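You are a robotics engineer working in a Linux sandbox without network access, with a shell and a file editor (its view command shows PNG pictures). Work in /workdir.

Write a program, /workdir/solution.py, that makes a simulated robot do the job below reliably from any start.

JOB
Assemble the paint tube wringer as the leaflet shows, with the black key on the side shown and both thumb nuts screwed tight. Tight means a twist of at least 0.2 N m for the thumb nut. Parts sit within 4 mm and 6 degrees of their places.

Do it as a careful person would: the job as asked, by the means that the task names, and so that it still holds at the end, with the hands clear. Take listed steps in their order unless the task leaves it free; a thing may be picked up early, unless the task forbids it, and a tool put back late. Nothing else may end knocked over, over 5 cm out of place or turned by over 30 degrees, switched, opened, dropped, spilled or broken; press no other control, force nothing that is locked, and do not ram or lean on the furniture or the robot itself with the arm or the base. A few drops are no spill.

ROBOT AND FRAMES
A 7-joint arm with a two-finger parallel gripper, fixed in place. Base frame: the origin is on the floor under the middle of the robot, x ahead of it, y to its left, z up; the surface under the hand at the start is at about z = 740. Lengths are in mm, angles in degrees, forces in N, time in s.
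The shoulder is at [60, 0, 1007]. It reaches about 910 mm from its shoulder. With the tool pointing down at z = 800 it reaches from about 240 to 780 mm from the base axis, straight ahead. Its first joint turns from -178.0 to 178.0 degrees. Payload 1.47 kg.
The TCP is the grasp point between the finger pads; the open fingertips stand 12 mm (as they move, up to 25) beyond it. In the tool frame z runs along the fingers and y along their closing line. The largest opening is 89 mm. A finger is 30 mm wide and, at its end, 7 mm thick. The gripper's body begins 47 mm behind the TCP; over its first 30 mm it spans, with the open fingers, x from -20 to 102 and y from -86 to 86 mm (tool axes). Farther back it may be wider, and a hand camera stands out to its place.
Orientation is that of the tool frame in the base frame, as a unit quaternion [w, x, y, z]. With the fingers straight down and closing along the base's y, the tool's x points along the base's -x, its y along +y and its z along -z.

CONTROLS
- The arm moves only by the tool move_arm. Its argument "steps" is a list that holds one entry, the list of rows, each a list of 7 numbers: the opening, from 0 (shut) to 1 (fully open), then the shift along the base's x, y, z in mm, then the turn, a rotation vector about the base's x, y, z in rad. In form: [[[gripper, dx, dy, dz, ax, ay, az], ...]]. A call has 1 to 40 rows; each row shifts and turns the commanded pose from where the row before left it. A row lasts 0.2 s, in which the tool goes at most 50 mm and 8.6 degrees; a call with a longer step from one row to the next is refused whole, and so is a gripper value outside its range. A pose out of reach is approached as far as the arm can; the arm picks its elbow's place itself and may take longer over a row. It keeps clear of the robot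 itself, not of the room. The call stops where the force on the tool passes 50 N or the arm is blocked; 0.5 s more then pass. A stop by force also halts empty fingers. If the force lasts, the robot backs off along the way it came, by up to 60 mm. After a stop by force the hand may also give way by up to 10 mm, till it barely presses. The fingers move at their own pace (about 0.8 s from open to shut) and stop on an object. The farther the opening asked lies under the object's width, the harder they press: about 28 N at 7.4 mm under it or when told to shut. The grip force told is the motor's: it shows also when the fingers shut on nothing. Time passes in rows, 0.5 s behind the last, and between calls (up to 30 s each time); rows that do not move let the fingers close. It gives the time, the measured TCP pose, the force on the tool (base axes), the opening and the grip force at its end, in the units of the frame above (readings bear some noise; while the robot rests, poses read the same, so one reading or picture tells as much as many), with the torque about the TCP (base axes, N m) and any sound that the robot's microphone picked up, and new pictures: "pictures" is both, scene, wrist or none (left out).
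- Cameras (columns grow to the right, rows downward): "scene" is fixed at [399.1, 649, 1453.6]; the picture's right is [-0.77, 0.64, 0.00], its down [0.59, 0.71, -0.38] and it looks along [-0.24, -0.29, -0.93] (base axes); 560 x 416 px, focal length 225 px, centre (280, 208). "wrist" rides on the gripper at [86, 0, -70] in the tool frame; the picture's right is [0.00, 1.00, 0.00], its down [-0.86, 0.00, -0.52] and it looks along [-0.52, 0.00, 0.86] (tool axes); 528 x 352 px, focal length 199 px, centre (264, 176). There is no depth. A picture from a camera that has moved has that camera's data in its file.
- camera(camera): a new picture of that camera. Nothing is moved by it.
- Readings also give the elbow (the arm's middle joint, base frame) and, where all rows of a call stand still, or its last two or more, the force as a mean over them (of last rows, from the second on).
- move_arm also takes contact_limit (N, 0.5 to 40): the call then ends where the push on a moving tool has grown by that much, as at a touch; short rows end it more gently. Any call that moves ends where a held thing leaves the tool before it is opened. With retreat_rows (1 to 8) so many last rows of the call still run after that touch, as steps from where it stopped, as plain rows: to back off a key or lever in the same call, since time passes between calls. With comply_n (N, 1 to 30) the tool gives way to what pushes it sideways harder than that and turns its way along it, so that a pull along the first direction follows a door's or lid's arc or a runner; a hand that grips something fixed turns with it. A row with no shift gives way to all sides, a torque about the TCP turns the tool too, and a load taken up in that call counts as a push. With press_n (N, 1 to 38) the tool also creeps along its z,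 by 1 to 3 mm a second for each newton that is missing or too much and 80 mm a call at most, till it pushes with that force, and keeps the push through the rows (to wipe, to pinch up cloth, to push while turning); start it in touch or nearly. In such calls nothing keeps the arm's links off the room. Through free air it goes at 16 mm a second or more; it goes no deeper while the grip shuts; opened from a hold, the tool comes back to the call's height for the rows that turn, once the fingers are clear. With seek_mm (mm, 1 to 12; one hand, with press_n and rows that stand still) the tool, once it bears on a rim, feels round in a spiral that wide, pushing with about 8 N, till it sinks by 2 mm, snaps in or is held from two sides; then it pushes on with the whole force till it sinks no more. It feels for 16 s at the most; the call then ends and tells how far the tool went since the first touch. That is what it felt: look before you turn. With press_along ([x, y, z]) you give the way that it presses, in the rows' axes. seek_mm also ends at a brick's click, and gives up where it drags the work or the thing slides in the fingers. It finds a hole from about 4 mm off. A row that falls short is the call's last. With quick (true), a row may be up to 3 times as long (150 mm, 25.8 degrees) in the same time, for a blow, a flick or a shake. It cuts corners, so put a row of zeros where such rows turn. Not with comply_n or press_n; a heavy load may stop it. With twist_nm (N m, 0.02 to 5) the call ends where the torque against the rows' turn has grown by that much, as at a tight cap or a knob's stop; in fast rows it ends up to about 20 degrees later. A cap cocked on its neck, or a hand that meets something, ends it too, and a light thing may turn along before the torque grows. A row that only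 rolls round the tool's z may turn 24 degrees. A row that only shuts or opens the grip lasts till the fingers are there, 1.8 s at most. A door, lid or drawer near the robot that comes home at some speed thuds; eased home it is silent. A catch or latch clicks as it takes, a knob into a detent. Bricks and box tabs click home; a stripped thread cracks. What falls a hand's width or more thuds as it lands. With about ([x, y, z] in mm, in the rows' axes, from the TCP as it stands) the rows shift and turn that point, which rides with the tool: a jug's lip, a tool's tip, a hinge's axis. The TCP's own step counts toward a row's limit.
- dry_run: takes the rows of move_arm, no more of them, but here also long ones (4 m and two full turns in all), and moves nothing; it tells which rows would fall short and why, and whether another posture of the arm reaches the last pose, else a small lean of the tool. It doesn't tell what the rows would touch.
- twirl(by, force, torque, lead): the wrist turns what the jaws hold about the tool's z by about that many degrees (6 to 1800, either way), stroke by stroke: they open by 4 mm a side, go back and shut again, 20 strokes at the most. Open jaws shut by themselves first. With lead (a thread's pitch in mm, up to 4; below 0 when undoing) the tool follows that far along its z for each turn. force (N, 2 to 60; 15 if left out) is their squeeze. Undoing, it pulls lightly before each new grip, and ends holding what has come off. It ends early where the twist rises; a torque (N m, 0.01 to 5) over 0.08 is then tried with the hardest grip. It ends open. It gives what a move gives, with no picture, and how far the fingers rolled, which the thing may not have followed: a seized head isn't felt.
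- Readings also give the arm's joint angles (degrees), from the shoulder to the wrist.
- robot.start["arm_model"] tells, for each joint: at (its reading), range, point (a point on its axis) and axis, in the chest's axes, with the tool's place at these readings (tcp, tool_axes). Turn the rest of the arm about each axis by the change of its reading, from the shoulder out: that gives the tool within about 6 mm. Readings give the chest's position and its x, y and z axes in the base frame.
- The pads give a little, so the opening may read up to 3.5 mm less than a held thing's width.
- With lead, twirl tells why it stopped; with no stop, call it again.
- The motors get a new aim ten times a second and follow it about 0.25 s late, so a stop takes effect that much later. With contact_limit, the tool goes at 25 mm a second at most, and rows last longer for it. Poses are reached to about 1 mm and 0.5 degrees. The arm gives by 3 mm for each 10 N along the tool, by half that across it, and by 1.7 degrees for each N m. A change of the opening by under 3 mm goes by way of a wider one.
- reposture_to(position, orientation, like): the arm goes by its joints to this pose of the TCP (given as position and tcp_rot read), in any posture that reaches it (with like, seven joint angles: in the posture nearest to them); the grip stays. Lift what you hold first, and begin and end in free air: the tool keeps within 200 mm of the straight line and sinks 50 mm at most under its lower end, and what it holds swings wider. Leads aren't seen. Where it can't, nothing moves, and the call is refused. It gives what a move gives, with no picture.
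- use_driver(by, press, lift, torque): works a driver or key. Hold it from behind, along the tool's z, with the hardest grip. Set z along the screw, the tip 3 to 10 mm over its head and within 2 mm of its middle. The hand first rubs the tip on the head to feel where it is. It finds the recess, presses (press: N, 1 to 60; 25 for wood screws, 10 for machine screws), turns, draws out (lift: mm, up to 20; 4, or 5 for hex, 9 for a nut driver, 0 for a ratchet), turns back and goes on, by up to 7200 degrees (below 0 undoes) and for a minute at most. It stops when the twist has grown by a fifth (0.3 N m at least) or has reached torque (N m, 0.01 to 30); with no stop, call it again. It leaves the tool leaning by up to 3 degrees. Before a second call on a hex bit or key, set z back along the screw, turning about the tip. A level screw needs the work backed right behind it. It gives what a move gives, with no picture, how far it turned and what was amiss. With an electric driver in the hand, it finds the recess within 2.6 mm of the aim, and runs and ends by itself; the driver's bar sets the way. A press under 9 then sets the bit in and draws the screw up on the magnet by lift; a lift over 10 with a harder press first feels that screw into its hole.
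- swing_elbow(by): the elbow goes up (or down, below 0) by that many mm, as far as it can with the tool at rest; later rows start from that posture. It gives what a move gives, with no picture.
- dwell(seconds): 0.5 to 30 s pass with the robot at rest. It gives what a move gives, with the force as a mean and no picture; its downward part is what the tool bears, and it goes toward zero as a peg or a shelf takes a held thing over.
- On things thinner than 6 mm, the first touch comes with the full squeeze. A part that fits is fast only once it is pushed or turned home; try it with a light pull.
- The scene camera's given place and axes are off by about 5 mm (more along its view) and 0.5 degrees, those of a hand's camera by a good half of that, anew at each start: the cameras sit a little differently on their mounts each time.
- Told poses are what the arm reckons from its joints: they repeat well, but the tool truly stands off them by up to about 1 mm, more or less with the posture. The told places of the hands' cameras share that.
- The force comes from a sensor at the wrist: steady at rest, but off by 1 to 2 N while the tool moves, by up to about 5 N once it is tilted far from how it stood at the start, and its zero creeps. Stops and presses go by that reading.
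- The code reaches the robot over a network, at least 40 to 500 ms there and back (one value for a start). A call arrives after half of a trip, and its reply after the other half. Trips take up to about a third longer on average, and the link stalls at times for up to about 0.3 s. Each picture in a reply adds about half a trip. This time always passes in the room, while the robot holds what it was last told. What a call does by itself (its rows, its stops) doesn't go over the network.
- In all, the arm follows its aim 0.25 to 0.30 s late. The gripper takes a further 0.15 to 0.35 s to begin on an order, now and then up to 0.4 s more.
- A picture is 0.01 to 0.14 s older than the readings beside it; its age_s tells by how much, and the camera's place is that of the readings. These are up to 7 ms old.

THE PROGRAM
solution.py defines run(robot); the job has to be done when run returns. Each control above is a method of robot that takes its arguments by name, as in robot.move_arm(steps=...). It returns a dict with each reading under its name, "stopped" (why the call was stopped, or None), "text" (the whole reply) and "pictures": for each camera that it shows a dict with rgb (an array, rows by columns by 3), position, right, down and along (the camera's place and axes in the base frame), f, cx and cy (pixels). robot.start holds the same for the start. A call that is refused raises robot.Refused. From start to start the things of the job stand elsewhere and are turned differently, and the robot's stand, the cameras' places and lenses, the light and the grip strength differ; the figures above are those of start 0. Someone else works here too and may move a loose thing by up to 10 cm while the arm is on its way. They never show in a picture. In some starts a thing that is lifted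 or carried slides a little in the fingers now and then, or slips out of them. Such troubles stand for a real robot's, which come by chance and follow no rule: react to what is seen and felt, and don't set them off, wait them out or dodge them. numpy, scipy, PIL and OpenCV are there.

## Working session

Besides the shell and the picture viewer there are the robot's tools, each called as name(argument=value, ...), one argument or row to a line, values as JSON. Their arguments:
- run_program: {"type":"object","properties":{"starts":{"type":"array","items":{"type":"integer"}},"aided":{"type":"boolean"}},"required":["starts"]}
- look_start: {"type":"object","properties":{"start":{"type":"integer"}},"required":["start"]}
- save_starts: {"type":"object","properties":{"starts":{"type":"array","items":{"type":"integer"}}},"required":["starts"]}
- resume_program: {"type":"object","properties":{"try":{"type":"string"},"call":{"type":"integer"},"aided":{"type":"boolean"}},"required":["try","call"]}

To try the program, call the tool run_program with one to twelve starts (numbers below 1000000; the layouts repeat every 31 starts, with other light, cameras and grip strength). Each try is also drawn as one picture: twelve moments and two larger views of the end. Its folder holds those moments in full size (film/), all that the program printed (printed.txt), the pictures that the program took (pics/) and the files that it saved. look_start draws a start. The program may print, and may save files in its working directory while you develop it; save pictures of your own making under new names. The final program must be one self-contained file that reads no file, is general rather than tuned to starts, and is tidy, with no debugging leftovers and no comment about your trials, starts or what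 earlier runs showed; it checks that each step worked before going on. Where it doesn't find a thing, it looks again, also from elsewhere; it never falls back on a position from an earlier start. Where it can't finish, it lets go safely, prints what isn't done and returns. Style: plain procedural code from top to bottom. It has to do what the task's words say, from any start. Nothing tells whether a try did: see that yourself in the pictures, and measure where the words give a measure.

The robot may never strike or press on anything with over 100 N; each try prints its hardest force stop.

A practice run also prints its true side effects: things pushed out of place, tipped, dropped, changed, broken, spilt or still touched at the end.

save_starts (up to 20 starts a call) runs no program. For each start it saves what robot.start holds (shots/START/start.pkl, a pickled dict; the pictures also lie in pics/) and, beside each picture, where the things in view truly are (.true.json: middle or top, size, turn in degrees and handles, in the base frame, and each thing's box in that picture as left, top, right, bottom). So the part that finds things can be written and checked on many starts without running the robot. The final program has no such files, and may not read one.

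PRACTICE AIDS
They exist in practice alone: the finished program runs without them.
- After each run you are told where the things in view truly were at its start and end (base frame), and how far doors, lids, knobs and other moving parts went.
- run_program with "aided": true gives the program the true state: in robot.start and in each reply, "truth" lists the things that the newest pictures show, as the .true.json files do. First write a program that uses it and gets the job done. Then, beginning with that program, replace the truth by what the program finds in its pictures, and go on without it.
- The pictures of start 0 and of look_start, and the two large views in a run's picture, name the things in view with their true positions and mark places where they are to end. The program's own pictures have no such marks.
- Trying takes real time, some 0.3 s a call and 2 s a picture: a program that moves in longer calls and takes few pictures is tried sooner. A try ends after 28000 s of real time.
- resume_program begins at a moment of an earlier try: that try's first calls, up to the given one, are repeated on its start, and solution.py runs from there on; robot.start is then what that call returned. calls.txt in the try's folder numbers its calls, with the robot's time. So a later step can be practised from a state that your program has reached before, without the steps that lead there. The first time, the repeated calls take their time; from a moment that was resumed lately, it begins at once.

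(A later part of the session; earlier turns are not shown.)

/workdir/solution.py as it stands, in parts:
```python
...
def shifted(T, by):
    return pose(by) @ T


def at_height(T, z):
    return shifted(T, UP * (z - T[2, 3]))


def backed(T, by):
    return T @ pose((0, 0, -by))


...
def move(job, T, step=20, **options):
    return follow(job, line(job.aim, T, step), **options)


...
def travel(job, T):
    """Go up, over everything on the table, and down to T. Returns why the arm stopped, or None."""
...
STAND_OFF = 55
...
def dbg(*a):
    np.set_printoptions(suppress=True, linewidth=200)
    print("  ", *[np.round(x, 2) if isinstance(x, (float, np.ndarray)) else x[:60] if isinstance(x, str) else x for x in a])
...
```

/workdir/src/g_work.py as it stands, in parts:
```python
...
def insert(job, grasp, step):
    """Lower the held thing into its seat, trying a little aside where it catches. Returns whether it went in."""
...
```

```bash
cd /workdir && cat src/e_find.py
```

```text
# ---------------------------------------------------------------- finding things

def turns(axis, step):
    return [pose(turn=np.eye(3)[axis] * angle) for angle in np.arange(0, 360, step)]


def make_kind(name, shape, colour, size, area=None, sure=None, rests=(), tilts=(), alike=(), pinches=(), bites=()):
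    """A kind of thing.

    area: the range of its coloured patch in mm2. sure: the score that makes a sighting good.
    rests: its poses on the table or in the cradle, each with the turn that leaves its looks alike.
    tilts: further poses in which it may be put down, to tip over from there.
    alike: the turns that map it onto itself. pinches: poses whose y is a closing line, each with the width there.
    bites: how far the fingertips go past that line and aside of it, the best first.
    """
    return SimpleNamespace(**locals())


END_TO_END = [pose(turn=(90, 0, 0)), pose(turn=(-90, 0, 0))]
FRAME_KIND = make_kind("frame", FRAME, "red", 160, area=(5000, 70000), sure=0.6, rests=[(pose(), 360)])
LEAFLET_KIND = make_kind("leaflet", LEAFLET, "all", 420)
CRADLE_KIND = make_kind("cradle", CRADLE, "wood", 130, area=(2000, 30000), sure=0.25, rests=[(pose(), 180)])
RIMMED_KIND = make_kind(
    "rimmed roller", RIMMED_ROLLER, "metal", 100, area=(1200, 9000), sure=0.35,
    rests=[(pose(UP * 15.5), 180), (pose(UP * 27), 180)],
    alike=[A @ B for A in turns(0, 7.5) for B in turns(2, 180)],
    pinches=[(T, 26) for T in turns(0, 7.5)],
    bites=[(8, 0), (6, 0), (8, 8), (6, 8), (4, 0), (6, 16), (6, 24)])
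KEY_KIND = make_kind(
    "key roller", KEY_ROLLER, "metal", 100, area=(1200, 9000), sure=0.3,
    rests=[(pose(UP * 13), 180), (pose(UP * 27), 180)],
    alike=turns(0, 180), pinches=RIMMED_KIND.pinches, bites=RIMMED_KIND.bites)
BLOCK_KIND = make_kind(
    "bearing block", BLOCK, "brass", 35, area=(200, 2600), sure=0.42,
    rests=[(pose(UP * 16.5), 180), (pose(UP * 11, (90, 0, 0)), 180), (pose(UP * 10.25, (0, 90, 0)), 180)],
    alike=[A @ B for A in turns(0, 180) for B in turns(2, 180)],
    pinches=[*zip(turns(2, 90), (22, 21, 22, 21)), *[(T, 33) for T in END_TO_END]],
    bites=[(2, 0), (-2, 0), (2, 8), (-6, 0), (-2, 8), (-6, 8)])
PLATE_KIND = make_kind(
    "bridge plate", PLATE, "red", 124, area=(2500, 12000), sure=0.45,
    rests=[(pose(), 180), (pose(UP * 22.5, (139, 0, 0)), 360), (pose(UP * 24, (180, 0, 0)), 180)],
    tilts=[(pose(UP * 16, (35, 0, 0)), 360), (pose(UP * 24.2, (155, 0, 0)), 360)],
    alike=turns(2, 180),
    pinches=[*zip([pose(UP * 15) @ T for T in turns(2, 90)], (14, 44, 14, 44)),
             *[(pose(UP * 2.9) @ T, 56) for T in turns(2, 180)],
             *[(pose((0, y, 2.9)) @ T, 6) for y in (22, -22) for T in END_TO_END]],
    bites=[(6, 0), (3, 0), (6, 8), (0, 0), (3, 8), (6, 16), (0, 16), (6, 24), (0, 24)])
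NUT_KIND = make_kind(
    "thumb nut", NUT, "brass", 30, area=(200, 2000), sure=0.42,
    rests=[(pose(UP * 7), 1), (pose(UP * 12.5, (90, 0, 0)), 360), (pose(UP * 7, (180, 0, 0)), 1)],
    alike=turns(2, 15),
    pinches=[(pose(UP * 2) @ T, 25.5) for T in turns(2, 15)] + [(T, 14) for T in END_TO_END],
    bites=[(6, 0), (4, 0), (2, 0), (4, 8), (2, 4), (2, 8), (1.5, 11.5)])
LOOSE_KINDS = [CRADLE_KIND, KEY_KIND, BLOCK_KIND, PLATE_KIND, NUT_KIND]
ON_TABLE, ASKEW = (5, 5, 0.5, 0.2, 0.2, 6), (5, 5, 5, 10, 10, 10)


def thing_at(kind, T, score=1.0, askew=False):
    return SimpleNamespace(kind=kind, shape=kind.shape, pose=T, score=score, askew=askew)


def fixed_things(job):
    return [job.frame, job.leaflet] + job.fitted


def view_from(job, T):
    if job.grip < 1:
        rise(job)
        job.grip = 1.0
    travel(job, T)
    return look(job)


def find_frame(job):
    """Sweep the camera along the table till the frame has been seen well and passed. Returns the views."""
    views, best = [], None
    for radius, facing in ((490, -90), (570, 90), (400, -50)):
        for bearing in (100, 72, 44, 16, -12, -40)[::-int(np.sign(facing))]:
            view = view_from(job, tool_pose(from_polar(radius, bearing, TABLE + 240), bearing + facing))
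            views.append(view)
            screen_off(view, [])
            in_view = False
            for place in patches(view, FRAME_KIND):
                score, T = search(view, FRAME_KIND, *FRAME_KIND.rests[0], place)
                if score > FRAME_KIND.sure:
                    T, share = fit([view], FRAME, T, (10, 10, 5, 0, 0, 5))
                    in_view |= share > 0.55
                    if share > 0.55 and (best is None or score * share > best.score):
                        best = thing_at(FRAME_KIND, at_height(T, TABLE), score * share)
            if best is not None and not in_view:
                break
        if best is not None:
            job.frame = best
            return views
    raise RuntimeError("the frame was not found")


def survey_pose(place, heading, z):
    """A pose over a place, drawn in and turned as far as the arm needs."""
    radius, bearing = polar(place)
    spin = np.clip((bearing - heading) % 360 - 180, -155, 155)
    return tool_pose(from_polar(np.clip(radius, 380, 670), bearing, z), bearing - spin - 180)


def calibrate(job, earlier):
    """See the frame from all round, to learn its place and how the camera truly sits. Returns the views."""
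    middle, views = apply(job.frame.pose, (0, -15, 0)), []
    headings = yaw_of(job.frame.pose) + np.array([0, 60, 120, 180, 240, 300])
    poses = [survey_pose(middle + 35 * (-1) ** n * direction(heading), heading, TRAVEL_Z)
             for n, heading in enumerate(headings)]
    for T in sorted(poses, key=wrist_spin):
        views.append(view_from(job, T))
    T, _ = fit(views, FRAME, job.frame.pose, (10, 10, 0, 0, 0, 4), (10, 8, 6, 4, 3), mount_play=(5, 5, 5, 0.5, 0.5, 0.5))
    T, share = fit(views, FRAME, T, (3, 3, 0, 0, 0, 1), (2, 1.5, 1.5), mount_play=(2, 2, 2, 0.3, 0.3, 0.3))
    if share < 0.6:
        raise RuntimeError("the frame could not be measured")
    job.frame.pose, job.mount = T, inverse(views[0].told) @ views[0].camera
    tools = np.array([inverse(view.told) @ view.tool for view in views])
    job.tool_from_camera = pose(tools[:, :3, 3].mean(axis=0), Rotation.from_matrix(tools[:, :3, :3]).mean().as_rotvec(degrees=True))
    for view in earlier:
        view.camera = view.told @ job.mount
    return views


def find_leaflet(job, views):
    """The leaflet stands behind the frame; it is known by its red drawings and the white between them."""
    columns = (-152, -50, 51, 153)
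    drawings = [(x + dx, y + dy, 0) for x in columns for y in (56, 182) for dx in (-24, 0, 24) for dy in (-20, 0, 20)]
    details = [(x + dx, y + dy, 0) for x, y in ((-152, 35), (-50, 35), (51, 51), (-50, 172), (51, 172), (153, 172))
               for dx, dy in ((-34, 0), (14, -16), (35, 0), (19, 14))]
    details += [(x, y, 0) for x in (112, 187) for y in (40, 52, 89)] + [(-148, 88, 0), (-46, 75, 0), (51, 97, 0)]
    white = [(x + dx, y, 0) for x in columns for dx in (-25, 25) for y in (2, 118, 245)]
    white += [(x, y, 0) for x in (-250, -225, -203, -101, 0, 98, 203, 225, 250) for y in (75, 95, 200, 220)]
    maps = []
    for view in views:
        screen_off(view, [job.frame])
        known = ~view.blind["red"]
        redness = cv2.GaussianBlur((view.maps["red"] & known).astype(np.float32), (0, 0), 3)
        maps.append(np.dstack([redness * known, known]).astype(np.float32))
    T = job.frame.pose @ pose((0, 230, 0))
    for red, wide, deep, turn, step, turn_step in ((drawings, 280, 154, 48, 14, 6), (details, 33, 33, 12, 3, 2)):
        marks = apply(LEAFLET_REST, red + white)
        grid = np.mgrid[-wide:wide + 1:step, -deep:deep + 1:step, 0:1].reshape(3, -1).T
        places, best = apply(T, grid), (-1, None)
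        for yaw in yaw_of(T) + np.arange(-turn, turn + 1, turn_step):
            points = places[:, None] + apply(pose(turn=UP * yaw), marks)
            sums = sum(cv2.remap(m, project(view, points).astype(np.float32), None, cv2.INTER_NEAREST)
                       for view, m in zip(views, maps))
            redness = sums[..., 0] / (sums[..., 1] + 0.1)
            scores = redness[:, :len(red)].mean(axis=1) - redness[:, len(red):].mean(axis=1)
            if scores.max() > best[0]:
                best = scores.max(), pose(places[scores.argmax()], UP * yaw)
        score, T = best
    T, _ = fit(views, LEAFLET, T @ LEAFLET_REST, (6, 6, 0, 0, 0, 3), (6, 4, 3, 2), [job.frame])
    return thing_at(LEAFLET_KIND, T, score)


def witnesses(views, shape, T, screens):
    """The nearest few views that show most of a thing."""
    points = apply(T, np.vstack([corners(solid) for solid in shape]))
    seeing = [view for view in views if in_sight(view, points, screens).mean() > 0.7]
    return sorted(seeing, key=lambda view: apart(view.camera, T))[:4]


def key_seen(views, T):
    """From 0 to 1, how well a key shows where a key roller at T would have it: by its outline and its blackness."""
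    edges = [match_edges(view, KEY, T, 3, ())[2:] for view in views]
    outlined = sum(np.sum((np.abs(offsets) < 1.5) * weights) for offsets, weights in edges)
    pixels = [view.maps["black"][(paint(view, KEY[:1], T) > 0) & ~view.blind["black"]] for view in views]
    blackness = max(black.sum() / (black.size + 10) for black in pixels)
    return np.sqrt(blackness * outlined / (sum(len(offsets) for offsets, _ in edges) + 3))


def examine(views, kind, T, screens, askew=False):
    """Fit a thing that seems to lie at T to all the views, and score it from 0 to 1."""
    views = witnesses(views, kind.shape, T, screens)
    if not views:
        return thing_at(kind, T, 0.0)
    scores, places = zip(*[overlap(view, kind, T, 5) for view in views])
    weights = [score ** 4 / apart(view.camera, T) ** 2 + 1e-12 for view, score in zip(views, scores)]
    T = shifted(T, np.average(places, axis=0, weights=weights) - T[:3, 3])
    starts = [T] + [T @ pose((x, 0, 0)) for x in (-4, 4) if kind.colour == "metal"]
    T, share = best_fit(views, kind.shape, starts, ASKEW if askew else ON_TABLE, screens=screens)
    return thing_at(kind, T, share * np.mean([overlap(view, kind, T)[0] for view in views]), askew)


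def identify(views, kind, T, screens, askew=False):
    """Examine a thing; for a roller, also tell which of the two it is and how its key lies."""
    if kind.colour != "metal":
        return examine(views, kind, T, screens, askew)
    T = examine(views, KEY_KIND, T, screens, askew).pose
    near = sorted(views, key=lambda view: apart(view.camera, T))[:4]
    ways = [T @ end @ spin for end in turns(2, 180) for spin in turns(0, 15)[:12]]
    key, T = max(((key_seen(near, way) - 0.1 * abs(way[2, 1]), way) for way in ways), key=first)
    keyed, rimmed = (examine(views, roller, T, screens, askew) for roller in (KEY_KIND, RIMMED_KIND))
    return keyed if keyed.score + 0.6 * (key - 0.35) > rimmed.score else rimmed


def core_gap(thing, others):
    """The distance from the others to a thing made a little smaller: 0 where it would go through them."""
    core = apply(thing.pose, skin([solid for solid in thing.shape if not solid.plain], 4, -2.5))
    return gap(core, others) if core[:, 2].min() > TABLE - 1 else 0.0


def explained(place, kind, found, margin):
    return any(thing.kind.colour == kind.colour and thing.score > kind.sure + margin
               and np.linalg.norm(thing.pose[:3, 3] - place) < 0.6 * kind.size for thing in found)


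def things_lying(views, screens, middle, radius):
    """All that may lie on the table or in the cradle within radius of middle."""
    found = []
    for kind in LOOSE_KINDS:
        spots = [(place, view) for view in views for place in patches(view, kind) if level_distance(place, middle) < radius]
        tried = []
        for place, view in sorted(spots, key=lambda spot: np.linalg.norm(spot[0] - spot[1].camera[:3, 3])):
            if explained(place, kind, found, 0.3) or sum(level_distance(place, old) < 0.4 * kind.size for old in tried) > 1:
                continue
            for rest, symmetry in kind.rests:
                score, T = search(view, kind, rest, symmetry, place)
                if score > 0.35:
                    found.append(identify(views, kind, T, screens))
            tried.append(place)
    return [thing for thing in found if core_gap(thing, screens) > 0]


def things_askew(views, screens, middle, radius, kind, lying):
    """All of one kind that may lean or lie on something else within radius of middle."""
    supports = screens + [thing for thing in lying if thing.score > thing.kind.sure + 0.3 or thing.kind is CRADLE_KIND]
    found, tried = [], []
    for pair in combinations([(view, place) for view in views for place in patches(view, kind)], 2):
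        place, miss = meeting_point(*zip(*pair))
        if (miss < 0.15 * kind.size and -10 < place[2] - TABLE < 140 and level_distance(place, middle) < radius
                and not explained(place, kind, lying, 0.25) and all(np.linalg.norm(place - old) > 0.4 * kind.size for old in tried)):
            tried.append(place)
            seeing = [view for view in views if overlap(view, kind, pose(place), kind.size // 5)[0] > 0.1]
            for T in search_askew(seeing, kind, place) if len(seeing) > 1 else []:
                found.append(identify(views, kind, T, screens, askew=True))
    return [thing for thing in found
            if core_gap(thing, screens) > 0 and thing.score > kind.sure + 0.15 * (core_gap(thing, supports) > 6)]


def take_stock(job, views, middle, radius, wanted=None):
    """Bring the list of loose things up to date within radius of middle. Returns those seen."""
    screens, seen = fixed_things(job), []
    for view in views:
        screen_off(view, screens)
    found = things_lying(views, screens, middle, radius)
    if wanted is not None:
        found += things_askew(views, screens, middle, radius, wanted, found)

    def is_new(thing):
        return not any(other.kind.colour == thing.kind.colour and apart(other.pose, thing.pose) < 0.2 * thing.kind.size + 11
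                       for other in seen)

    for thing in sorted(found, key=lambda thing: 0.06 * thing.askew - thing.score):
        if thing.score > 0.7 * thing.kind.sure and is_new(thing):
            seen.append(thing)
    job.loose = seen + [thing for thing in job.loose if is_new(thing) and (
        level_distance(thing.pose[:3, 3], middle) > radius - 30 or not witnesses(views, thing.shape, thing.pose, screens))]
    show_stock(job, seen)  # DEV
    return seen


def imagined(job, T):
    """The view that the camera would have with the tool at T and the fingers open."""
    camera = T @ inverse(job.view.tool) @ job.view.camera
    return SimpleNamespace(**{**vars(job.view), "tool": T, "camera": camera, "hand": hand_shape(FULL_OPENING)[:9]})


def look_round(job, place):
    """Three views, well apart, of what lies round a place, past the hand and the frame."""
    points = [place + reach * direction(angle) for reach in (15, 50) for angle in range(0, 360, 30)]
    hand, choices, chosen = skin(hand_shape(FULL_OPENING), 30), [], []
    for heading in range(0, 360, 15):
        for ahead in (-50, -10, 30, 70):
            view = imagined(job, survey_pose(place + ahead * direction(heading), heading, TRAVEL_Z))
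            if gap(apply(view.tool, hand), [job.leaflet], 30) == 30:
                hidden = 1 - in_sight(view, np.array(points), fixed_things(job)).mean()
                choices.append((np.linalg.norm(view.camera[:3, 3] - place) + 600 * hidden, view))
    for _ in range(3):
        costs = [cost + 2 * sum(max(130 - apart(view.camera, old.camera), 0) for old in chosen) for cost, view in choices]
        chosen.append(choices[np.argmin(costs)][1])
    poses = sorted((view.tool for view in chosen), key=wrist_spin, reverse=job.reply["joint angles"][6] > 0)
    return [view_from(job, T) for T in poses]


def locate(job, kind):
    """A loose thing of this kind, freshly seen from near by, and those views.

    Looks where one was last left, then where such things were seen, then all over the table.
    """
    lookouts = [apply(job.frame.pose, (x, y, 15)) for x in range(-440, 441, 220) for y in (-330, -110, 110)]
    lookouts = [place for place in lookouts if 280 < polar(place)[0] < 850]
    hints = [] if job.left_at is None else [job.left_at]
    near = (hints + [job.frame.pose[:3, 3]])[0]
    lookouts.sort(key=lambda place: level_distance(place, near))
    visited = []
    while True:
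        known = [thing for thing in job.loose
                 if thing.kind is kind or (thing.kind is CRADLE_KIND and kind.colour == "metal")]
        known.sort(key=lambda thing: (thing.kind is not kind, thing.score < kind.sure, level_distance(thing.pose[:3, 3], near)))
        places = hints + [thing.pose[:3, 3] for thing in known] + lookouts
        place = next((place for place in places if all(level_distance(place, old) > 40 for old in visited)), None)
        if place is None:
            raise RuntimeError(f"no {kind.name} was found")
        visited.append(place)
        views = look_round(job, place)
        seen = take_stock(job, views, place, 170, kind)
        for thing in sorted(seen, key=lambda thing: level_distance(thing.pose[:3, 3], place)):
            if (thing.kind is kind and thing.score > kind.sure and level_distance(thing.pose[:3, 3], place) < 90
                    and len(witnesses(views, thing.shape, thing.pose, fixed_things(job))) > 1):
                return thing, views


def key_side_in(view, leaflet):
    """1 if the leaflet's view from above has the black key on the right, -1 if on the left, 0 if unclear."""
    xs, ys = np.meshgrid(np.arange(90.0, 215), np.arange(110.0, 15, -1))
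    pixels = project(view, apply(leaflet.pose, np.dstack([xs, ys, 0 * xs]))).astype(np.float32)
    red = cv2.remap(view.maps["red"].astype(np.float32), pixels, None, cv2.INTER_LINEAR)
    light = cv2.remap(view.rgb[..., 0], pixels, None, cv2.INTER_LINEAR)
    drawing = np.pad(np.ones((61, 85), np.float32), 4)
    _, match, _, (left, top) = cv2.minMaxLoc(cv2.matchTemplate(red, drawing, cv2.TM_CCOEFF_NORMED))
    ends = [light[top + 18:top + 32, left + x - 3:left + x + 4].mean() for x in (6, 86)]
    dbg("key side", match, left, top, ends)  # DEV
    return int(np.sign(ends[0] - ends[1])) if match > 0.25 and min(ends) < 0.7 * max(ends) else 0


def read_key_side(job):
    """Read the key's side off the leaflet, from places where the fingers do not hide its last drawing."""
    panel = apply(job.leaflet.pose, [(x, y, 0) for x in range(95, 210, 8) for y in range(25, 106, 8)])
    foot, behind = apply(job.leaflet.pose, (150, 0, 0)), yaw_of(job.leaflet.pose) + 90
    choices = []
    for aside, back, shift in np.ndindex(9, 3, 5):
        heading = behind + 20 * (aside - 4)
        place = foot - (70 + 40 * back) * direction(behind) + 30 * (shift - 2) * direction(behind + 90)
        view = imagined(job, survey_pose(place, heading, TRAVEL_Z))
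        hidden = 1 - in_sight(view, panel, [job.frame]).mean()
        choices.append((apart(view.camera, job.leaflet.pose @ pose((150, 65, 0))) + 2000 * hidden, view.tool))
    for _, T in sorted(choices, key=first)[:24:6]:
        side = key_side_in(view_from(job, T), job.leaflet)
        if side:
            return side
    raise RuntimeError("the key's side could not be read from the leaflet")
```

```bash
cd /workdir && cat src/f_plan.py
```

```text
# ---------------------------------------------------------------- choosing grasps

STAND_OFF = 55


@lru_cache
def hand_points(opening):
    """Points all over the hand, in the tool's axes; its bulky parts are taken a little larger."""
    shape = hand_shape(opening)
    return np.vstack([skin(shape[:4], 3.5), skin(shape[4:], 8, 3)])


def room(T, opening, things):
    """How far the hand at T stays from the things and the table, up to 4 mm."""
    points = apply(T, hand_points(opening))
    near = [thing for thing in things if apart(thing.pose, T) < 260 + thing.kind.size]
    return min(gap(points[points[:, 2] < TABLE + 270], near, 4.0), points[:, 2].min() - TABLE)


def all_but(job, thing):
    return fixed_things(job) + [other for other in job.loose if other is not thing]


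def grasps_of(thing):
    """The grasps that the arm can reach, each as the tool's pose in the thing's axes, the cheapest first."""
    grasps = []
    for pinch, width in thing.kind.pinches:
        for pitch in np.arange(0, 360, 7.5):
            axes = pinch @ pose(turn=(0, pitch, 0))
            lean, slant = lean_of(thing.pose @ axes), abs((pitch + 90) % 180 - 90)
            if lean < 62 and (thing.kind.size < 50 or slant <= 30):
                grasps += [SimpleNamespace(pose=axes @ pose((aside, 0, depth - tip_reach(width))), width=width,
                                           cost=(lean + slant + width) / 10 + rank)
                           for rank, (depth, shift) in enumerate(thing.kind.bites) for aside in {-shift, shift}]
    tools = thing.pose @ np.reshape([grasp.pose for grasp in grasps], (-1, 4, 4))
    reached = in_reach(tools) & in_reach(backed(tools, STAND_OFF))
    return sorted((grasp for grasp, good in zip(grasps, reached) if good), key=lambda grasp: grasp.cost)


def room_to_take(thing, grasp, others):
    """The room to spare on the way to a grasp, and the opening to come with."""
    T, wide, narrow = thing.pose @ grasp.pose, grasp.width + 14, grasp.width + 7
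    if room(T, grasp.width, []) < 0.8 or room(T, wide, [thing]) < 1.2:
        return 0.0, wide
    way = [T, backed(T, 20), backed(T, STAND_OFF), shifted(backed(T, STAND_OFF), UP * 40)]
    spare = min(room(P, wide, others) for P in way)
    return (spare, wide) if spare >= 2.5 else max((spare, wide), (min(room(P, narrow, others) for P in way) - 1, narrow))


def height_to_let_go(T, opening, others, most):
    """The least height above T, up to most, at which there is room to open the fingers; or None."""
    height = 0.0
    while height <= most:
        lack = 1.5 - room(shifted(T, UP * height), opening, others)
        if lack <= 0:
            return height
        height += np.ceil(lack)
    return None


def choose_grasp(job, thing, goals, drop=0, most_lean=45):
    """The best way to take a thing and set it down at one of the goals, letting go at most drop above it.

    Returns the grasp with its goal, the height of letting go and the openings; None if there is no way.
    """
    others, best = all_but(job, thing), SimpleNamespace(cost=np.inf)
    goals = np.array([goal @ turn for goal in goals for turn in thing.kind.alike])
    for grasp in grasps_of(thing):
        if grasp.cost >= best.cost:
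            break
        tools = goals @ grasp.pose
        leans, spins = lean_of(tools), wrist_spin(tools)
        costs = grasp.cost + leans / 10 + np.abs(spins - wrist_spin(thing.pose @ grasp.pose)) / 360 + (np.abs(spins) > 150)
        good = (leans <= most_lean) & (costs < best.cost) & in_reach(tools) & in_reach(shifted(tools, UP * 60))
        spare, opening = room_to_take(thing, grasp, others) if good.any() else (0, 0)
        if spare < 1:
            continue
        costs += max(2.5 - spare, 0) + 3 * (opening < grasp.width + 14)
        for n in [n for n in np.argsort(costs) if good[n]][:12]:
            height = height_to_let_go(tools[n], grasp.width + 7, others, min(drop, 6 * (best.cost - costs[n])))
            if height is not None:
                best = SimpleNamespace(pose=grasp.pose, width=grasp.width, opening=opening,
                                       goal=goals[n], drop=height, cost=costs[n] + height / 6)
    return best if best.cost < np.inf else None


def free_spots(job, thing):
    """A few places on the table near the frame with room for the hand, the roomiest first."""
    others = all_but(job, thing)
    spots = [apply(job.frame.pose, (x, y, 0)) for x in range(-200, 221, 20) for y in range(-160, 121, 20)]
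    spots = [spot for spot in spots if 380 < polar(spot)[0] < 660]
    spots.sort(key=lambda spot: 0.05 * np.linalg.norm(spot - thing.pose[:3, 3]) - gap(np.array([spot + UP * 15]), others, 110))
    chosen = []
    for spot in spots:
        if len(chosen) < 3 and all(np.linalg.norm(spot - other) > 80 for other in chosen):
            chosen.append(spot)
    return chosen


def choose_regrasp(job, thing):
    """A way to lay a thing on a free spot: upright, or else so that the next grasp can set it upright; or None."""
    def ways(spot, rests):
        return [pose(spot, UP * yaw) @ rest for rest, symmetry in rests for yaw in range(0, symmetry, 30)]

    kind = thing.kind
    spots = [spot for spot in free_spots(job, thing) if level_distance(spot, thing.pose[:3, 3]) > 30]
    cleared = SimpleNamespace(**{**vars(job), "loose": [other for other in job.loose if other is not thing]})
    for number, rest in enumerate([*kind.rests[:1], *kind.tilts, *kind.rests[1:]]):
        for spot in spots:
            goals, upright = ways(spot, [rest]), ways(spot, [*kind.rests[:1], *kind.tilts[:1]])
            if number > 0:
                goals = [goal for goal in goals if choose_grasp(cleared, thing_at(kind, goal), upright, 7, 62)] or goals
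            grasp = choose_grasp(job, thing, goals, 7, 62)
            if grasp is not None:
                return grasp
    return None


def choose_push(job, thing):
    """A way to push a thing with the shut fingers to where it is freer or nearer.

    Returns the tool's pose to begin at and the shift; None if there is no way.
    """
    others, core = all_but(job, thing), apply(thing.pose, skin(thing.shape, 4, -2))
    middle, shifts = core.mean(axis=0), []
    for angle in range(0, 360, 15):
        for length in range(10, 151, 10):
            shift = length * direction(angle)
            if gap(core + shift, others) == 0:
                break
            if length % 50 == 0:
                behind = 1 - clear_from(SHOULDER * LEVEL + UP * (TABLE + 15), core + shift, others).mean()
                cost = 0.3 * abs(polar(middle + shift)[0] - 430) + 100 * behind - gap(core + shift, others, 50)
                shifts.append((cost, shift, angle))
    tip = middle * LEVEL + UP * max(middle[2] - 8, TABLE + 3)
    leans = [(0, 0, 0)] + [size * direction(angle) for size in (20, 40) for angle in range(0, 360, 45)]
    for _, shift, angle in sorted(shifts, key=first):
        for lean, heading in product(leans, (angle + 90, angle - 90, angle, angle + 180)):
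            T = backed(tool_pose(tip, heading, lean), tip_reach(0))
            T = shifted(T, UP * max(TABLE + 2.5 - apply(T, hand_points(0))[:, 2].min(), 0))
            while room(T, 0, [thing]) < 2.4:
                T = shifted(T, -5 * direction(angle))
            way = [backed(T, STAND_OFF), backed(T, 25)] + [shifted(T, part * shift) for part in np.linspace(0, 1, 8)]
            if in_reach(np.array(way)).all() and all(room(P, 0, others) > 2 for P in way) and room(way[1], 0, [thing]) > 2:
                return T, shift
    return None
```

```bash
cd /workdir && cat src/g_work.py; cat dev/devlib.py; cat dev/main4.py
```

```text
# ---------------------------------------------------------------- picking and placing

def let_go(job, opening):
    set_opening(job, opening)
    job.held = None
    move(job, drawn_in(backed(job.aim, 45)), 15)


def holding(job):
    """Whether the fingers still hold their thing. If not, it will be looked for under them."""
    if job.held is not None and not -5 < job.reply["opening"] - job.held.width < 3:
        dbg("LOST", job.reply["opening"], job.reply["stopped"], in_frame(job, job.tool), job.reply["time_s"])  # DEV
        job.left_at = at_height(job.tool @ job.held.pose, TABLE + 15)[:3, 3]
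        let_go(job, job.held.width + 7)
    return job.held is not None


def fit_in_hand(job, view, seen):
    """The pose, in the tool's axes, in which the view shows the held thing."""
    slides = [(0, 0), (-3, 0), (3, 0), (0, 3), (-4, 4), (4, 4)] if job.held.kind.size > 50 else [(0, 0)]
    starts = [job.tool @ shifted(seen, (x, 0, z)) for x, z in slides]
    T, _ = best_fit([view], job.held.shape, starts, (4, 0.5, 4, 0.5, 6, 0.5), (5, 4, 3, 2, 1.5, 1.5), axes=job.tool)
    return inverse(job.tool) @ T


def check_hold(job, view):
    """Follow up a slide of the held thing in the fingers.

    One picture tells little of a small thing's distance, so its shift across the line of sight is taken as up or down.
    """
    held = job.held
    seen = fit_in_hand(job, view, held.seen)
    across, down = unit(np.cross(seen[:3, 3] - (inverse(job.tool) @ view.camera)[:3, 3], (0, 1, 0))), -job.tool[2, :3] * [1, 0, 1]
    slide = (seen - held.seen)[:3, 3] @ across * (down @ across) / ((down @ across) ** 2 + 0.02)
    dbg("in hand", job.reply["opening"], slide, delta(held.seen, seen), true_hold(job))  # DEV
    if np.linalg.norm(turn_between(held.seen, seen)) > 5 or (held.kind.size > 50 and apart(seen, held.seen) > 1.5):
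        held.pose, held.seen = seen @ inverse(held.seen) @ held.pose, seen
        dbg("TURNED", true_hold(job))  # DEV
    elif held.kind.size < 50 and not -3 < slide < 1.5:
        held.pose, held.seen = shifted(held.pose, slide * down), shifted(held.seen, slide * down)
        dbg("SLID", true_hold(job))  # DEV


def pick(job, thing, views, grasp):
    """Take a thing after a last look at it. Returns whether it is in the fingers and lifted."""
    kind, job.left_at = thing.kind, thing.pose[:3, 3]
    screens = [other for other in all_but(job, thing) if other.kind is not CRADLE_KIND]
    job.grip = grasp.opening / FULL_OPENING
    stop = travel(job, backed(thing.pose @ grasp.pose, STAND_OFF))
    view = look(job)
    screen_off(view, screens)
    seen = thing if thing.askew else examine([view], kind, thing.pose, screens)
    dbg("pre", stop, seen.score, delta(thing.pose, seen.pose))  # DEV
    if stop or seen.score < 0.8 * kind.sure or apart(seen.pose, thing.pose) > 5:
        return False
    play = (3, 3, 3, 3, 3, 3) if thing.askew else (3, 3, 1, 0.3, 0.3, 3)
    thing.pose, _ = fit(views + [view] * 2, kind.shape, seen.pose, play, (2, 1.5, 1.5), screens)
    dbg("multi", _, delta(seen.pose, thing.pose), true_near(job, kind, thing.pose))  # DEV
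    T = thing.pose @ grasp.pose
    stop = settle(job, backed(T, 45)) or move(job, T, 5, contact_limit=4)
    if stop and apart(job.tool, T) > 2.5:
        dbg("BLOCKED", stop, delta(T, job.tool), job.reply["ft_force"])  # DEV
        move(job, backed(job.aim, 40))
        return False
    set_opening(job, 0)
    view = look(job)
    placed, _ = fit([view], kind.shape, thing.pose, (2, 2, 0.1, 0.3, 0.3, 3), (4, 3, 2, 1.5, 1.5), screens)
    job.held = SimpleNamespace(kind=kind, shape=kind.shape, width=grasp.width, pose=inverse(job.tool) @ placed, home=thing.pose)
    job.loose = [other for other in job.loose if other is not thing]
    dbg("shut", job.reply["opening"], _, delta(inverse(grasp.pose), job.held.pose), true_hold(job))  # DEV
    if not holding(job):
        return False
    job.held.seen = fit_in_hand(job, view, job.held.pose)
    lifted = shifted(job.aim, UP * 12)
    follow(job, line(job.aim, lifted, 6) + line(lifted, backed(lifted, 35), 15))
    if holding(job):
        check_hold(job, look(job))
    return holding(job)


def carry(job, T):
    """Take the held thing to T, just high enough over all that is on the way. Returns why the arm stopped, or None."""
    points = np.vstack([hand_points(job.held.width), apply(job.held.pose, skin(job.held.shape, 4))])
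    way, heights = [job.aim] + arc(job.aim, T, job.reply["joint angles"][6], 25), []
    for P in way:
        placed, height = apply(at_height(P, TRAVEL_Z + 30), points), TRAVEL_Z + 30
        for _ in range(5):
            spare = max(min(gap(placed, fixed_things(job) + job.loose, 150) - 14, placed[:, 2].min() - TABLE - 50), 0)
            placed, height = placed - spare * UP, height - spare
        heights.append(height)
    heights = maximum_filter1d([max(heights[0], job.aim[2, 3]), *heights[1:-1], max(heights[-1], T[2, 3])], 3)
    way = [job.aim] + [drawn_in(at_height(P, height)) for P, height in zip(way, heights)] + [T]
    stop = follow(job, [P for A, B in zip(way, way[1:]) for P in line(A, B, 30, 8)])
    return travel(job, T) if stop == FELL_SHORT else stop


def frame_seen(job, view, screens):
    """The frame's pose as this view has it, which takes out the arm's error in this posture."""
    T, share = fit([view], FRAME, job.frame.pose, (1.5, 1.5, 1, 0.1, 0.1, 0.3), (3, 2, 1.5, 1.5), job.fitted + screens)
    dbg("frame", share, delta(job.frame.pose, T))  # DEV
    return T if share > 0.5 else job.frame.pose


def insert(job, grasp, step):
    """Lower the held thing into its seat, trying a little aside where it catches. Returns whether it went in."""
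    held, seat = job.held, inverse(job.frame.pose) @ grasp.goal
    if carry(job, shifted(grasp.goal @ inverse(held.pose), UP * step.clear)):
        return False
    for off in [(0, 0, 0)] + [reach * direction(angle) for reach in (1.2, 2.4) for angle in range(0, 360, 60)]:
        if not holding(job):
            return False
        view = look(job)
        check_hold(job, view)
        T = frame_seen(job, view, [thing_at(held.kind, job.tool @ held.pose)]) @ seat @ inverse(held.pose)
        settle(job, shifted(T, off + UP * (step.entry + 3)))
        stop = move(job, at_height(job.aim, T[2, 3] + (grasp.drop or -2)), 5, contact_limit=10)
        dbg("lowered", np.array(off)[:2], stop, (job.tool[:3, 3] - T[:3, 3]) @ job.frame.pose[:3, :3], job.reply["ft_force"])  # DEV
        if holding(job) and job.tool[2, 3] - T[2, 3] < grasp.drop + 3.5:
            job.left_at = grasp.goal[:3, 3]
            let_go(job, grasp.width + 7)
            return True
        move(job, at_height(job.aim, max(T[2, 3] + step.entry + 5, job.aim[2, 3])))
    return False


def set_down(job, goal):
    """Put the held thing down on the table at goal. Returns whether it got there in the fingers."""
    held = job.held
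    carry(job, shifted(goal @ inverse(held.pose), UP * 15))
    if not holding(job):
        return False
    check_hold(job, look(job))
    move(job, shifted(goal @ inverse(held.pose), -UP * 4), 4, contact_limit=3)
    dbg("set down", job.reply["stopped"], delta(goal, job.tool @ held.pose))  # DEV
    job.loose.append(thing_at(held.kind, goal))
    job.left_at = goal[:3, 3]
    let_go(job, held.width + 10)
    return True


def put_back(job):
    """Put whatever is held back where it was taken."""
    if holding(job):
        set_down(job, job.held.home)


def inspect(job, kind, seat, least_share=0.45, within=3.0):
    """Look at a seat from two sides. Returns the part that shows in or near it, or None, and the views.

    A part that is not well in its seat counts as askew.
    """
    place = seat[:3, 3]
    poses = [survey_pose(place, polar(place)[1] + aside, TRAVEL_Z) for aside in (-130, 130)]
    poses.sort(key=lambda T: abs(wrist_spin(T) - job.reply["joint angles"][6]))
    views = [view_from(job, T) for T in poses]
    starts = [seat] + [seat @ pose((x, 0, 1)) for x in (-4, 4) if kind.colour == "metal"]
    T, share = best_fit(views, kind.shape, starts, (3, 3, 3, 1, 3, 3), screens=[job.frame] + job.fitted)
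    dbg("sits", share, delta(seat, T), true_near(job, kind, seat))  # DEV
    askew = apart(T, seat) > within or np.linalg.norm(turn_between(seat, T)) > 5
    return thing_at(kind, T, share, askew) if share > least_share else None, views


def push_aside(job, thing):
    """Push a thing that cannot be taken where it lies some way along the table."""
    way = choose_push(job, thing)
    if way is None:
        raise RuntimeError(f"the hand cannot get at a {thing.kind.name}")
    T, shift = way
    dbg("PUSH", in_frame(job, T), lean_of(T), shift @ job.frame.pose[:3, :3])  # DEV
    rise(job)
    job.grip = 0.0
    stop = travel(job, backed(T, STAND_OFF)) or move(job, T, 5, contact_limit=4) or move(job, shifted(T, shift), 5, contact_limit=15)
    dbg("pushed", stop, job.reply["ft_force"])  # DEV
    job.left_at = thing.pose[:3, 3] + (job.tool - T)[:3, 3] * LEVEL
    move(job, shifted(job.aim, -4 * unit(shift)))
    move(job, drawn_in(backed(job.aim, 45)), 15)


def set_aside(job, thing, views):
    """Get a thing to a free spot, to be taken from there in a better way. Returns whether it was put down there."""
    grasp = choose_regrasp(job, thing)
    dbg("ASIDE", *(() if grasp is None else (grasp.cost, lean_of(thing.pose @ grasp.pose), lean_of(grasp.goal @ grasp.pose), grasp.drop, in_frame(job, grasp.goal))))  # DEV
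    if grasp is None:
        push_aside(job, thing)
    return grasp is not None and pick(job, thing, views, grasp) and set_down(job, grasp.goal)


def assemble(job, step):
    """Fetch a step's part and put it into its seat."""
    seat, job.left_at, thing = job.frame.pose @ step.seat, None, None
    for _ in range(14):
        dbg("==", step.kind.name, job.reply["time_s"])  # DEV
        if thing is None:
            thing, views = locate(job, step.kind)
        grasp = None if thing.askew else choose_grasp(job, thing, [seat], step.drop)
        dbg("grasp", *(() if grasp is None else (grasp.cost, lean_of(thing.pose @ grasp.pose), lean_of(grasp.goal @ grasp.pose), grasp.drop)))  # DEV
        if grasp is None:
            set_aside(job, thing, views)
        went_in = grasp is not None and pick(job, thing, views, grasp) and insert(job, grasp, step)
        put_back(job)
        thing = None
        if job.left_at is not None and level_distance(job.left_at, seat[:3, 3]) < 30:
            thing, views = inspect(job, step.kind, seat, 0.45 if went_in else 0.65)
            if thing is not None and not thing.askew:
                return
    raise RuntimeError(f"the {step.kind.name} could not be put in")


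def bring_forward(job, steps):
    """Set aside, while the frame is empty, the parts that the hand could not get at once it fills up."""
    for number, step in enumerate(steps):
        fitted = [thing_at(earlier.kind, job.frame.pose @ earlier.seat) for earlier in steps[:number]]
        for thing in [thing for thing in job.loose if thing.kind is step.kind and thing.score > step.kind.sure]:
            others = [job.frame, job.leaflet] + fitted
            if not any(room_to_take(thing, grasp, others)[0] > 2.5 for grasp in grasps_of(thing)):
                dbg("FORWARD", thing.kind.name, in_frame(job, thing.pose))  # DEV
                job.left_at = thing.pose[:3, 3]
                for _ in range(3):
                    if set_aside(job, *locate(job, step.kind)):
                        break


# ---------------------------------------------------------------- the nuts

NUT_SET_ON, NUT_SEATED = 119.5, 113.0
NUT_CLEAR, NUT_SQUEEZE = 31.5, 17.0


def run_down(job):
    """Spin the nut between the fingers down its stud, stroke by stroke. Returns whether it came to bear."""
    for _ in range(12):
        job.grip = NUT_CLEAR / FULL_OPENING
        roll(job, -150 - job.reply["joint angles"][6])
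        job.grip = NUT_SQUEEZE / FULL_OPENING
        stop = roll(job, 300, twist_nm=0.08)
        dbg("stroke", stop, job.reply["joint angles"][6], job.reply["opening"], job.reply["ft_force"], in_frame(job, job.tool))  # DEV
        if stop or job.reply["opening"] < 22:
            break
    set_opening(job, NUT_CLEAR)
    return bool(stop)


def tighten(job, T):
    """Twist the nut from the pose T. Returns whether it stood up to more than the twist asked for.

    The pads slip at little more than that, so after a slip a lower twist is tried as the proof.
    """
    for torque in (0.3, 0.26, 0.23, 0.23):
        roll(job, wrist_spin(T) - wrist_spin(job.aim))
        settle(job, T)
        take_reply(job, job.robot.twirl(by=50, torque=torque))
        job.grip = job.reply["opening"] / FULL_OPENING
        dbg("twirl", torque, job.reply["stopped"], job.reply["fingers rolled"], job.reply["joint angles"][6])  # DEV
        if "twist" in (job.reply["stopped"] or ""):
            return True
    return False


def screw_tight(job, stud):
    """Screw down the nut that sits on a stud. The fingers work across the plate, clear of its rib."""
    seat = job.frame.pose @ pose((*stud, NUT_SEATED))
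    grips = [tool_pose((*stud, NUT_SEATED + 2 + tip_reach(26)), heading) for heading in (10, 190)]
    grip = min(grips, key=lambda G: abs(wrist_spin(job.frame.pose @ G) + 60))
    for _ in range(7):
        job.grip = (NUT_CLEAR + 3) / FULL_OPENING
        travel(job, backed(job.frame.pose @ grip, 25))
        T = frame_seen(job, look(job), []) @ grip
        stop = settle(job, backed(T, 16)) or move(job, T, 4, contact_limit=4)
        tight = not stop and run_down(job) and tighten(job, T)
        let_go(job, NUT_CLEAR + 3)
        nut, _ = inspect(job, NUT_KIND, seat, within=2.0)
        if tight and nut is not None and not nut.askew:
            return seat
    raise RuntimeError("a thumb nut could not be screwed tight")


# ---------------------------------------------------------------- the job

def steps_of_leaflet(key_side):
    """Each part with its seat in the frame, and three heights above that seat: the one to come in at,
    the one at which it begins to enter, and the most from which it may be let go."""
    rows = [(RIMMED_KIND, pose(UP * 34), 105, 82, 22), (KEY_KIND, pose(UP * 60, UP * (90 - 90 * key_side)), 79, 54, 10)]
    rows += [(BLOCK_KIND, pose((x, 0, 81.5)), 45, 35, 6) for x in (50, -50)]
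    rows += [(PLATE_KIND, pose(UP * POST_TOP), 33, 21, 0)]
    rows += [(NUT_KIND, pose((*stud, NUT_SET_ON)), 18, 9, 0) for stud in STUDS]
    return [SimpleNamespace(kind=kind, seat=seat, clear=clear, entry=entry, drop=drop)
            for kind, seat, clear, entry, drop in rows]


def run(robot):
    job = SimpleNamespace(robot=robot, grip=1.0, mount=np.eye(4), bias=np.eye(4), tool_from_camera=None,
                          loose=[], fitted=[], held=None, left_at=None)
    take_reply(job, robot.start)
    try:
        views = find_frame(job)
        views += calibrate(job, views)
        job.leaflet = find_leaflet(job, views)
        take_stock(job, views, job.frame.pose[:3, 3], 420)
        steps = steps_of_leaflet(read_key_side(job))
        bring_forward(job, steps)
        for step in steps:
            save(job, "s%d" % len(job.fitted))  # DEV
            assemble(job, step)
            seat = screw_tight(job, step.seat[:2, 3]) if step.kind is NUT_KIND else job.frame.pose @ step.seat
            job.fitted.append(thing_at(step.kind, seat))
        print("The wringer is assembled and both thumb nuts are tight.")
    except (RuntimeError, robot.Refused) as trouble:
        left = [step.kind.name for step in steps_of_leaflet(1)[len(job.fitted):]]
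        print(f"Stopped: {trouble}. Not fitted: {', '.join(left)}.")
        put_back(job)
    rise(job)
    finish(job)  # DEV


import pickle, time as _time
_T0=_time.time()
KINDS={k.name:k for k in (CRADLE_KIND,RIMMED_KIND,KEY_KIND,BLOCK_KIND,PLATE_KIND,NUT_KIND)}
def dbg(*a):
    np.set_printoptions(suppress=True, linewidth=200)
    print("  ", *[np.round(x, 2) if isinstance(x, (float, np.ndarray)) else x[:60] if isinstance(x, str) else x for x in a])
def delta(A, B):
    return np.r_[B[:3, 3] - A[:3, 3], turn_between(A, B)]
def in_frame(job,T):
    return apply(inverse(job.frame.pose),T[:3,3])
def _true(job,kind,T):
    c=[t for t in job.reply.get('truth') or [] if t['name']==kind.name]
    if not c: return None
    p=apply(T,(0,0,12)) if kind is PLATE_KIND else T[:3,3]
    t=min(c,key=lambda t:np.linalg.norm(np.array(t['centre'])-p))
    return t,np.array(t['centre'])-p
def true_near(job,kind,T):
    r=_true(job,kind,T)
    return '' if r is None else 'TRUE %s %s'%(np.round(r[1],1),{k:v for k,v in r[0].items() if k in('yaw','tilt')})
def true_hold(job):
    r=_true(job,job.held.kind,job.tool@job.held.pose)
    return '' if r is None else 'TRUE %s %s'%(np.round(r[1]@job.tool[:3,:3],1),{k:v for k,v in r[0].items() if k in('tilt',)})
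LOG=[]
def note(job):
    import sys
    f=sys._getframe(2); tag=f.f_code.co_name
    if tag=='view_from':
        f=f.f_back
        while f.f_code.co_name.startswith('<'): f=f.f_back
        tag=f.f_code.co_name
    v=job.view; h=job.held
    LOG.append(dict(tag=tag,told=v.told,camera=v.camera,tool=v.tool,opening=job.reply['opening'],truth=job.reply.get('truth'),fitted=[(t.kind.name,t.pose) for t in job.fitted],t=job.reply['time_s'],
        held=None if h is None else (h.kind.name,h.pose,getattr(h,'seen',None)),joints=job.reply['joint angles']))
def finish(job):
    save(job,'end') if hasattr(job,'leaflet') else 0
    pickle.dump(LOG,open('log.pkl','wb'))
    print(' '*2600+'\nEND fitted',len(job.fitted),'t',job.reply['time_s'],'real',round(_time.time()-_T0),'cpu',round(_time.process_time()))
def save(job,name):
    d=dict(frame=job.frame.pose,mount=job.mount,leaflet=job.leaflet.pose,loose=[(t.kind.name,t.pose,t.score) for t in job.loose],fitted=[(t.kind.name,t.pose) for t in job.fitted],
      tfc=job.tool_from_camera,bias=job.bias,grip=job.grip,held=None if job.held is None else (job.held.kind.name,job.held.width,job.held.pose,job.held.seen),t=job.reply['time_s'])
    pickle.dump(d,open(name+'.pkl','wb')); print('saved',name,job.reply['time_s'])
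def load(robot,path):
    d=pickle.loads(path) if isinstance(path,bytes) else pickle.load(open(path,'rb'))
    job=SimpleNamespace(robot=robot,grip=d['grip'],mount=d['mount'],bias=d['bias'],tool_from_camera=d['tfc'],frame=thing_at(FRAME_KIND,d['frame']),leaflet=thing_at(LEAFLET_KIND,d['leaflet']),
      loose=[thing_at(KINDS[n],T,s) for n,T,s in d['loose']],fitted=[thing_at(KINDS[n],T) for n,T in d['fitted']],held=None,left_at=None)
    if d['held']:
        n,w,P,S=d['held']; job.held=SimpleNamespace(kind=KINDS[n],shape=KINDS[n].shape,width=w,pose=P,seen=S)
    take_reply(job,robot.start); return job
def show_stock(job,seen):
    out=[]
    for t in seen:
        r=_true(job,t.kind,t.pose) if hasattr(job,'reply') else None
        tilt=180-lean_of(t.pose)
        out.append("%s%s %.2f (%.0f %.0f %.0f t%.0f)%s;"%(t.kind.name[:3],'*'*t.askew,t.score,*in_frame(job,t.pose),tilt,'' if r is None or (np.linalg.norm(r[1])<2.5 and not t.askew) else ' ERR%.0f/t%d'%(np.linalg.norm(r[1]),r[0]['tilt'])))
    print("   stock",*out)
CASES={726.8:('028_start39','s4'),795.7:('028_start42','s4'),595.5:('028_start45','s4'),470.2:('028_start40','s1')}
def run(robot):
    n,s=CASES[min(CASES,key=lambda t:abs(t-robot.start['time_s']))]
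    job=load(robot,f'/workdir/runs/{n}/{s}.pkl'); job.grip=robot.start['opening']/89
    look(job); step=steps_of_leaflet(1)[len(job.fitted)]
    for t in job.loose:
        if t.kind is step.kind: t.pose=job.frame.pose@pose((0,60,0))
    try:
        assemble(job,step); job.fitted.append(thing_at(step.kind,job.frame.pose@step.seat))
    except RuntimeError as e: print('Stopped',e)
    finish(job)
```

```bash
cd /workdir && ls runs | tail -30; ls runs/022_start16 | head -20; cat shots/0/pics/000_scene.true.json | head -60; ls dev
```

```text
026_start0
026_start1
026_start12
026_start13
026_start2
026_start27
026_start28
026_start29
026_start30
026_start4
026_start5
026_start6
027_start34
028_start38
028_start39
028_start40
028_start41
028_start42
028_start45
028_start46
028_start47
028_start48
028_start49
028_start50
028_start51
029_start42
030_start45
031_start40
032_start42
033_start42
calls.txt
end.pkl
film
film.png
log.pkl
pics
printed.txt
s0.pkl
s1.pkl
s2.pkl
s3.pkl
s4.pkl
s5.pkl
s6.pkl
solution.py
{"time_s": 0.0, "things": [{"name": "rimmed roller", "centre": [175.0, 421.0, 767.0], "size": [124.0, 31.0, 31.0], "yaw": -61.0, "tilt": 0, "foot_top_z": [752.0, 782.0], "box": [272, 190, 308, 207]}, {"name": "key roller", "centre": [248.0, 446.0, 767.0], "size": [150.0, 44.0, 26.0], "yaw": -61.0, "tilt": 0, "foot_top_z": [754.0, 780.0], "box": [255, 204, 300, 226]}, {"name": "bearing block", "centre": [500.0, 393.0, 756.0], "size": [21.0, 22.0, 33.0], "yaw": 59.0, "tilt": 0, "foot_top_z": [740.0, 773.0], "box": [199, 249, 210, 259]}, {"name": "bearing block", "centre": [563.0, 80.0, 756.0], "size": [21.0, 22.0, 33.0], "yaw": 146.0, "tilt": 0, "foot_top_z": [740.0, 773.0], "box": [135, 191, 147, 201]}, {"name": "bridge plate", "centre": [536.0, 168.0, 752.0], "size": [124.0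, 56.0, 24.0], "yaw": -126.0, "tilt": 0, "foot_top_z": [740.0, 764.0], "box": [151, 194, 172, 229]}, {"name": "thumb nut", "centre": [575.0, 369.0, 747.0], "size": [26.0, 26.0, 14.0], "yaw": 88.0, "tilt": 0, "foot_top_z": [740.0, 754.0], "box": [176, 259, 185, 268]}, {"name": "thumb nut", "centre": [408.0, 120.0, 747.0], "size": [26.0, 26.0, 14.0], "yaw": -71.0, "tilt": 0, "foot_top_z": [740.0, 754.0], "box": [182, 176, 191, 183]}, {"name": "roller cradle", "centre": [208.0, 439.0, 754.0], "size": [128.0, 130.0, 29.0], "yaw": -61.0, "tilt": 0, "foot_top_z": [740.0, 769.0], "box": [261, 187, 309, 235]}, {"name": "leaflet", "centre": [667.0, 516.0, 873.0], "size": [420.0, 193.0, 265.0], "yaw": -48.0, "tilt": 0, "foot_top_z": [740.0, 1005.0], "box": [0, 279, 258, 404]}]}a.png
b.png
build.sh
c.png
d.png
devlib.py
ed.py
fit0.py
frame.pkl
frame2.pkl
geo.py
hand.py
inhand.pkl
inhand2.pkl
leafred.npy
lib0.py
m0.png
m12.png
m18.png
m21.png
m6.png
m_frame.py
m_parts.py
main1.py
main2.py
main3.py
main4.py
main_survey.py
main_sweep.py
mont.py
mont2.py
o1.txt
o2.txt
old
sheet.py
stress.py
sum.sh
surveys.pkl
t1.py
t10.py
t11.py
t12.py
t13.py
t14.py
t15.py
t16.py
t17.py
t18.py
t19.py
t2.py
t20.py
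t21.py
t22.py
t23.py
t24.py
t25.py
t26.py
t27.py
t28.py
t3.py
t30.py
t31.py
t32.py
t33.py
t34.py
t35.py
t36.py
t37.py
t38.py
t39.py
t4.py
t40.py
t41.py
t42.py
t43.py
t44.py
t5.py
t6.py
t7.py
t8.py
t9.py
t_common.py
tail.sh
```

```bash
cd /workdir && cat dev/ed.py
python3 - <<'E'
import sys; sys.path.insert(0,'dev')
p='src/g_work.py'; s=open(p).read()
def sub(a,b):
    global s
    assert s.count(a)==1,(s.count(a),a); s=s.replace(a,b)
sub("""        stop = move(job, at_height(job.aim, T[2, 3] + (grasp.drop or -2)), 5, contact_limit=10)
        dbg("lowered", np.array(off)[:2], stop,""","""        move(job, at_height(job.aim, T[2, 3] + (grasp.drop or -2)), 5, contact_limit=10)
        dbg("lowered", np.array(off)[:2], job.reply["stopped"],""")
sub("""    stop = travel(job, backed(T, STAND_OFF)) or move(job, T, 5, contact_limit=4) or move(job, shifted(T, shift), 5, contact_limit=15)
    dbg("pushed", stop, job.reply["ft_force"])  # DEV
""","""    if not (travel(job, backed(T, STAND_OFF)) or move(job, T, 5, contact_limit=4)):
        move(job, shifted(T, shift), 5, contact_limit=15)
    dbg("pushed", job.reply["stopped"], job.reply["ft_force"])  # DEV
""")
sub("""    except (RuntimeError, robot.Refused) as trouble:
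""","""    except Exception as trouble:
        import traceback; traceback.print_exc()  # DEV
""")
open(p,'w').write(s)
E
cat > dev/final.sh <<'E'
#!/bin/sh
cd /workdir; cat src/*.py | grep -v '# DEV$' | python3 -c "import sys; sys.stdout.write(sys.stdin.read().rstrip()+'\n')" > solution.py; python3 -m py_compile solution.py
E
sh dev/final.sh; wc solution.py; grep -n "dbg\|DEV\|note(\|save(" solution.py; python3 -m pyflakes solution.py 2>&1 | head
```

```text
def sub(path, old, new):
    s=open(path).read(); assert s.count(old)==1, (path, old, s.count(old)); open(path,'w').write(s.replace(old,new))
def between(path, a, b, new):
    s=open(path).read(); i=s.index(a); j=s.index(b,i) if b else len(s); open(path,'w').write(s[:i]+new+s[j:])
 1468  9643 71647 solution.py
python3.13: No module named pyflakes
```

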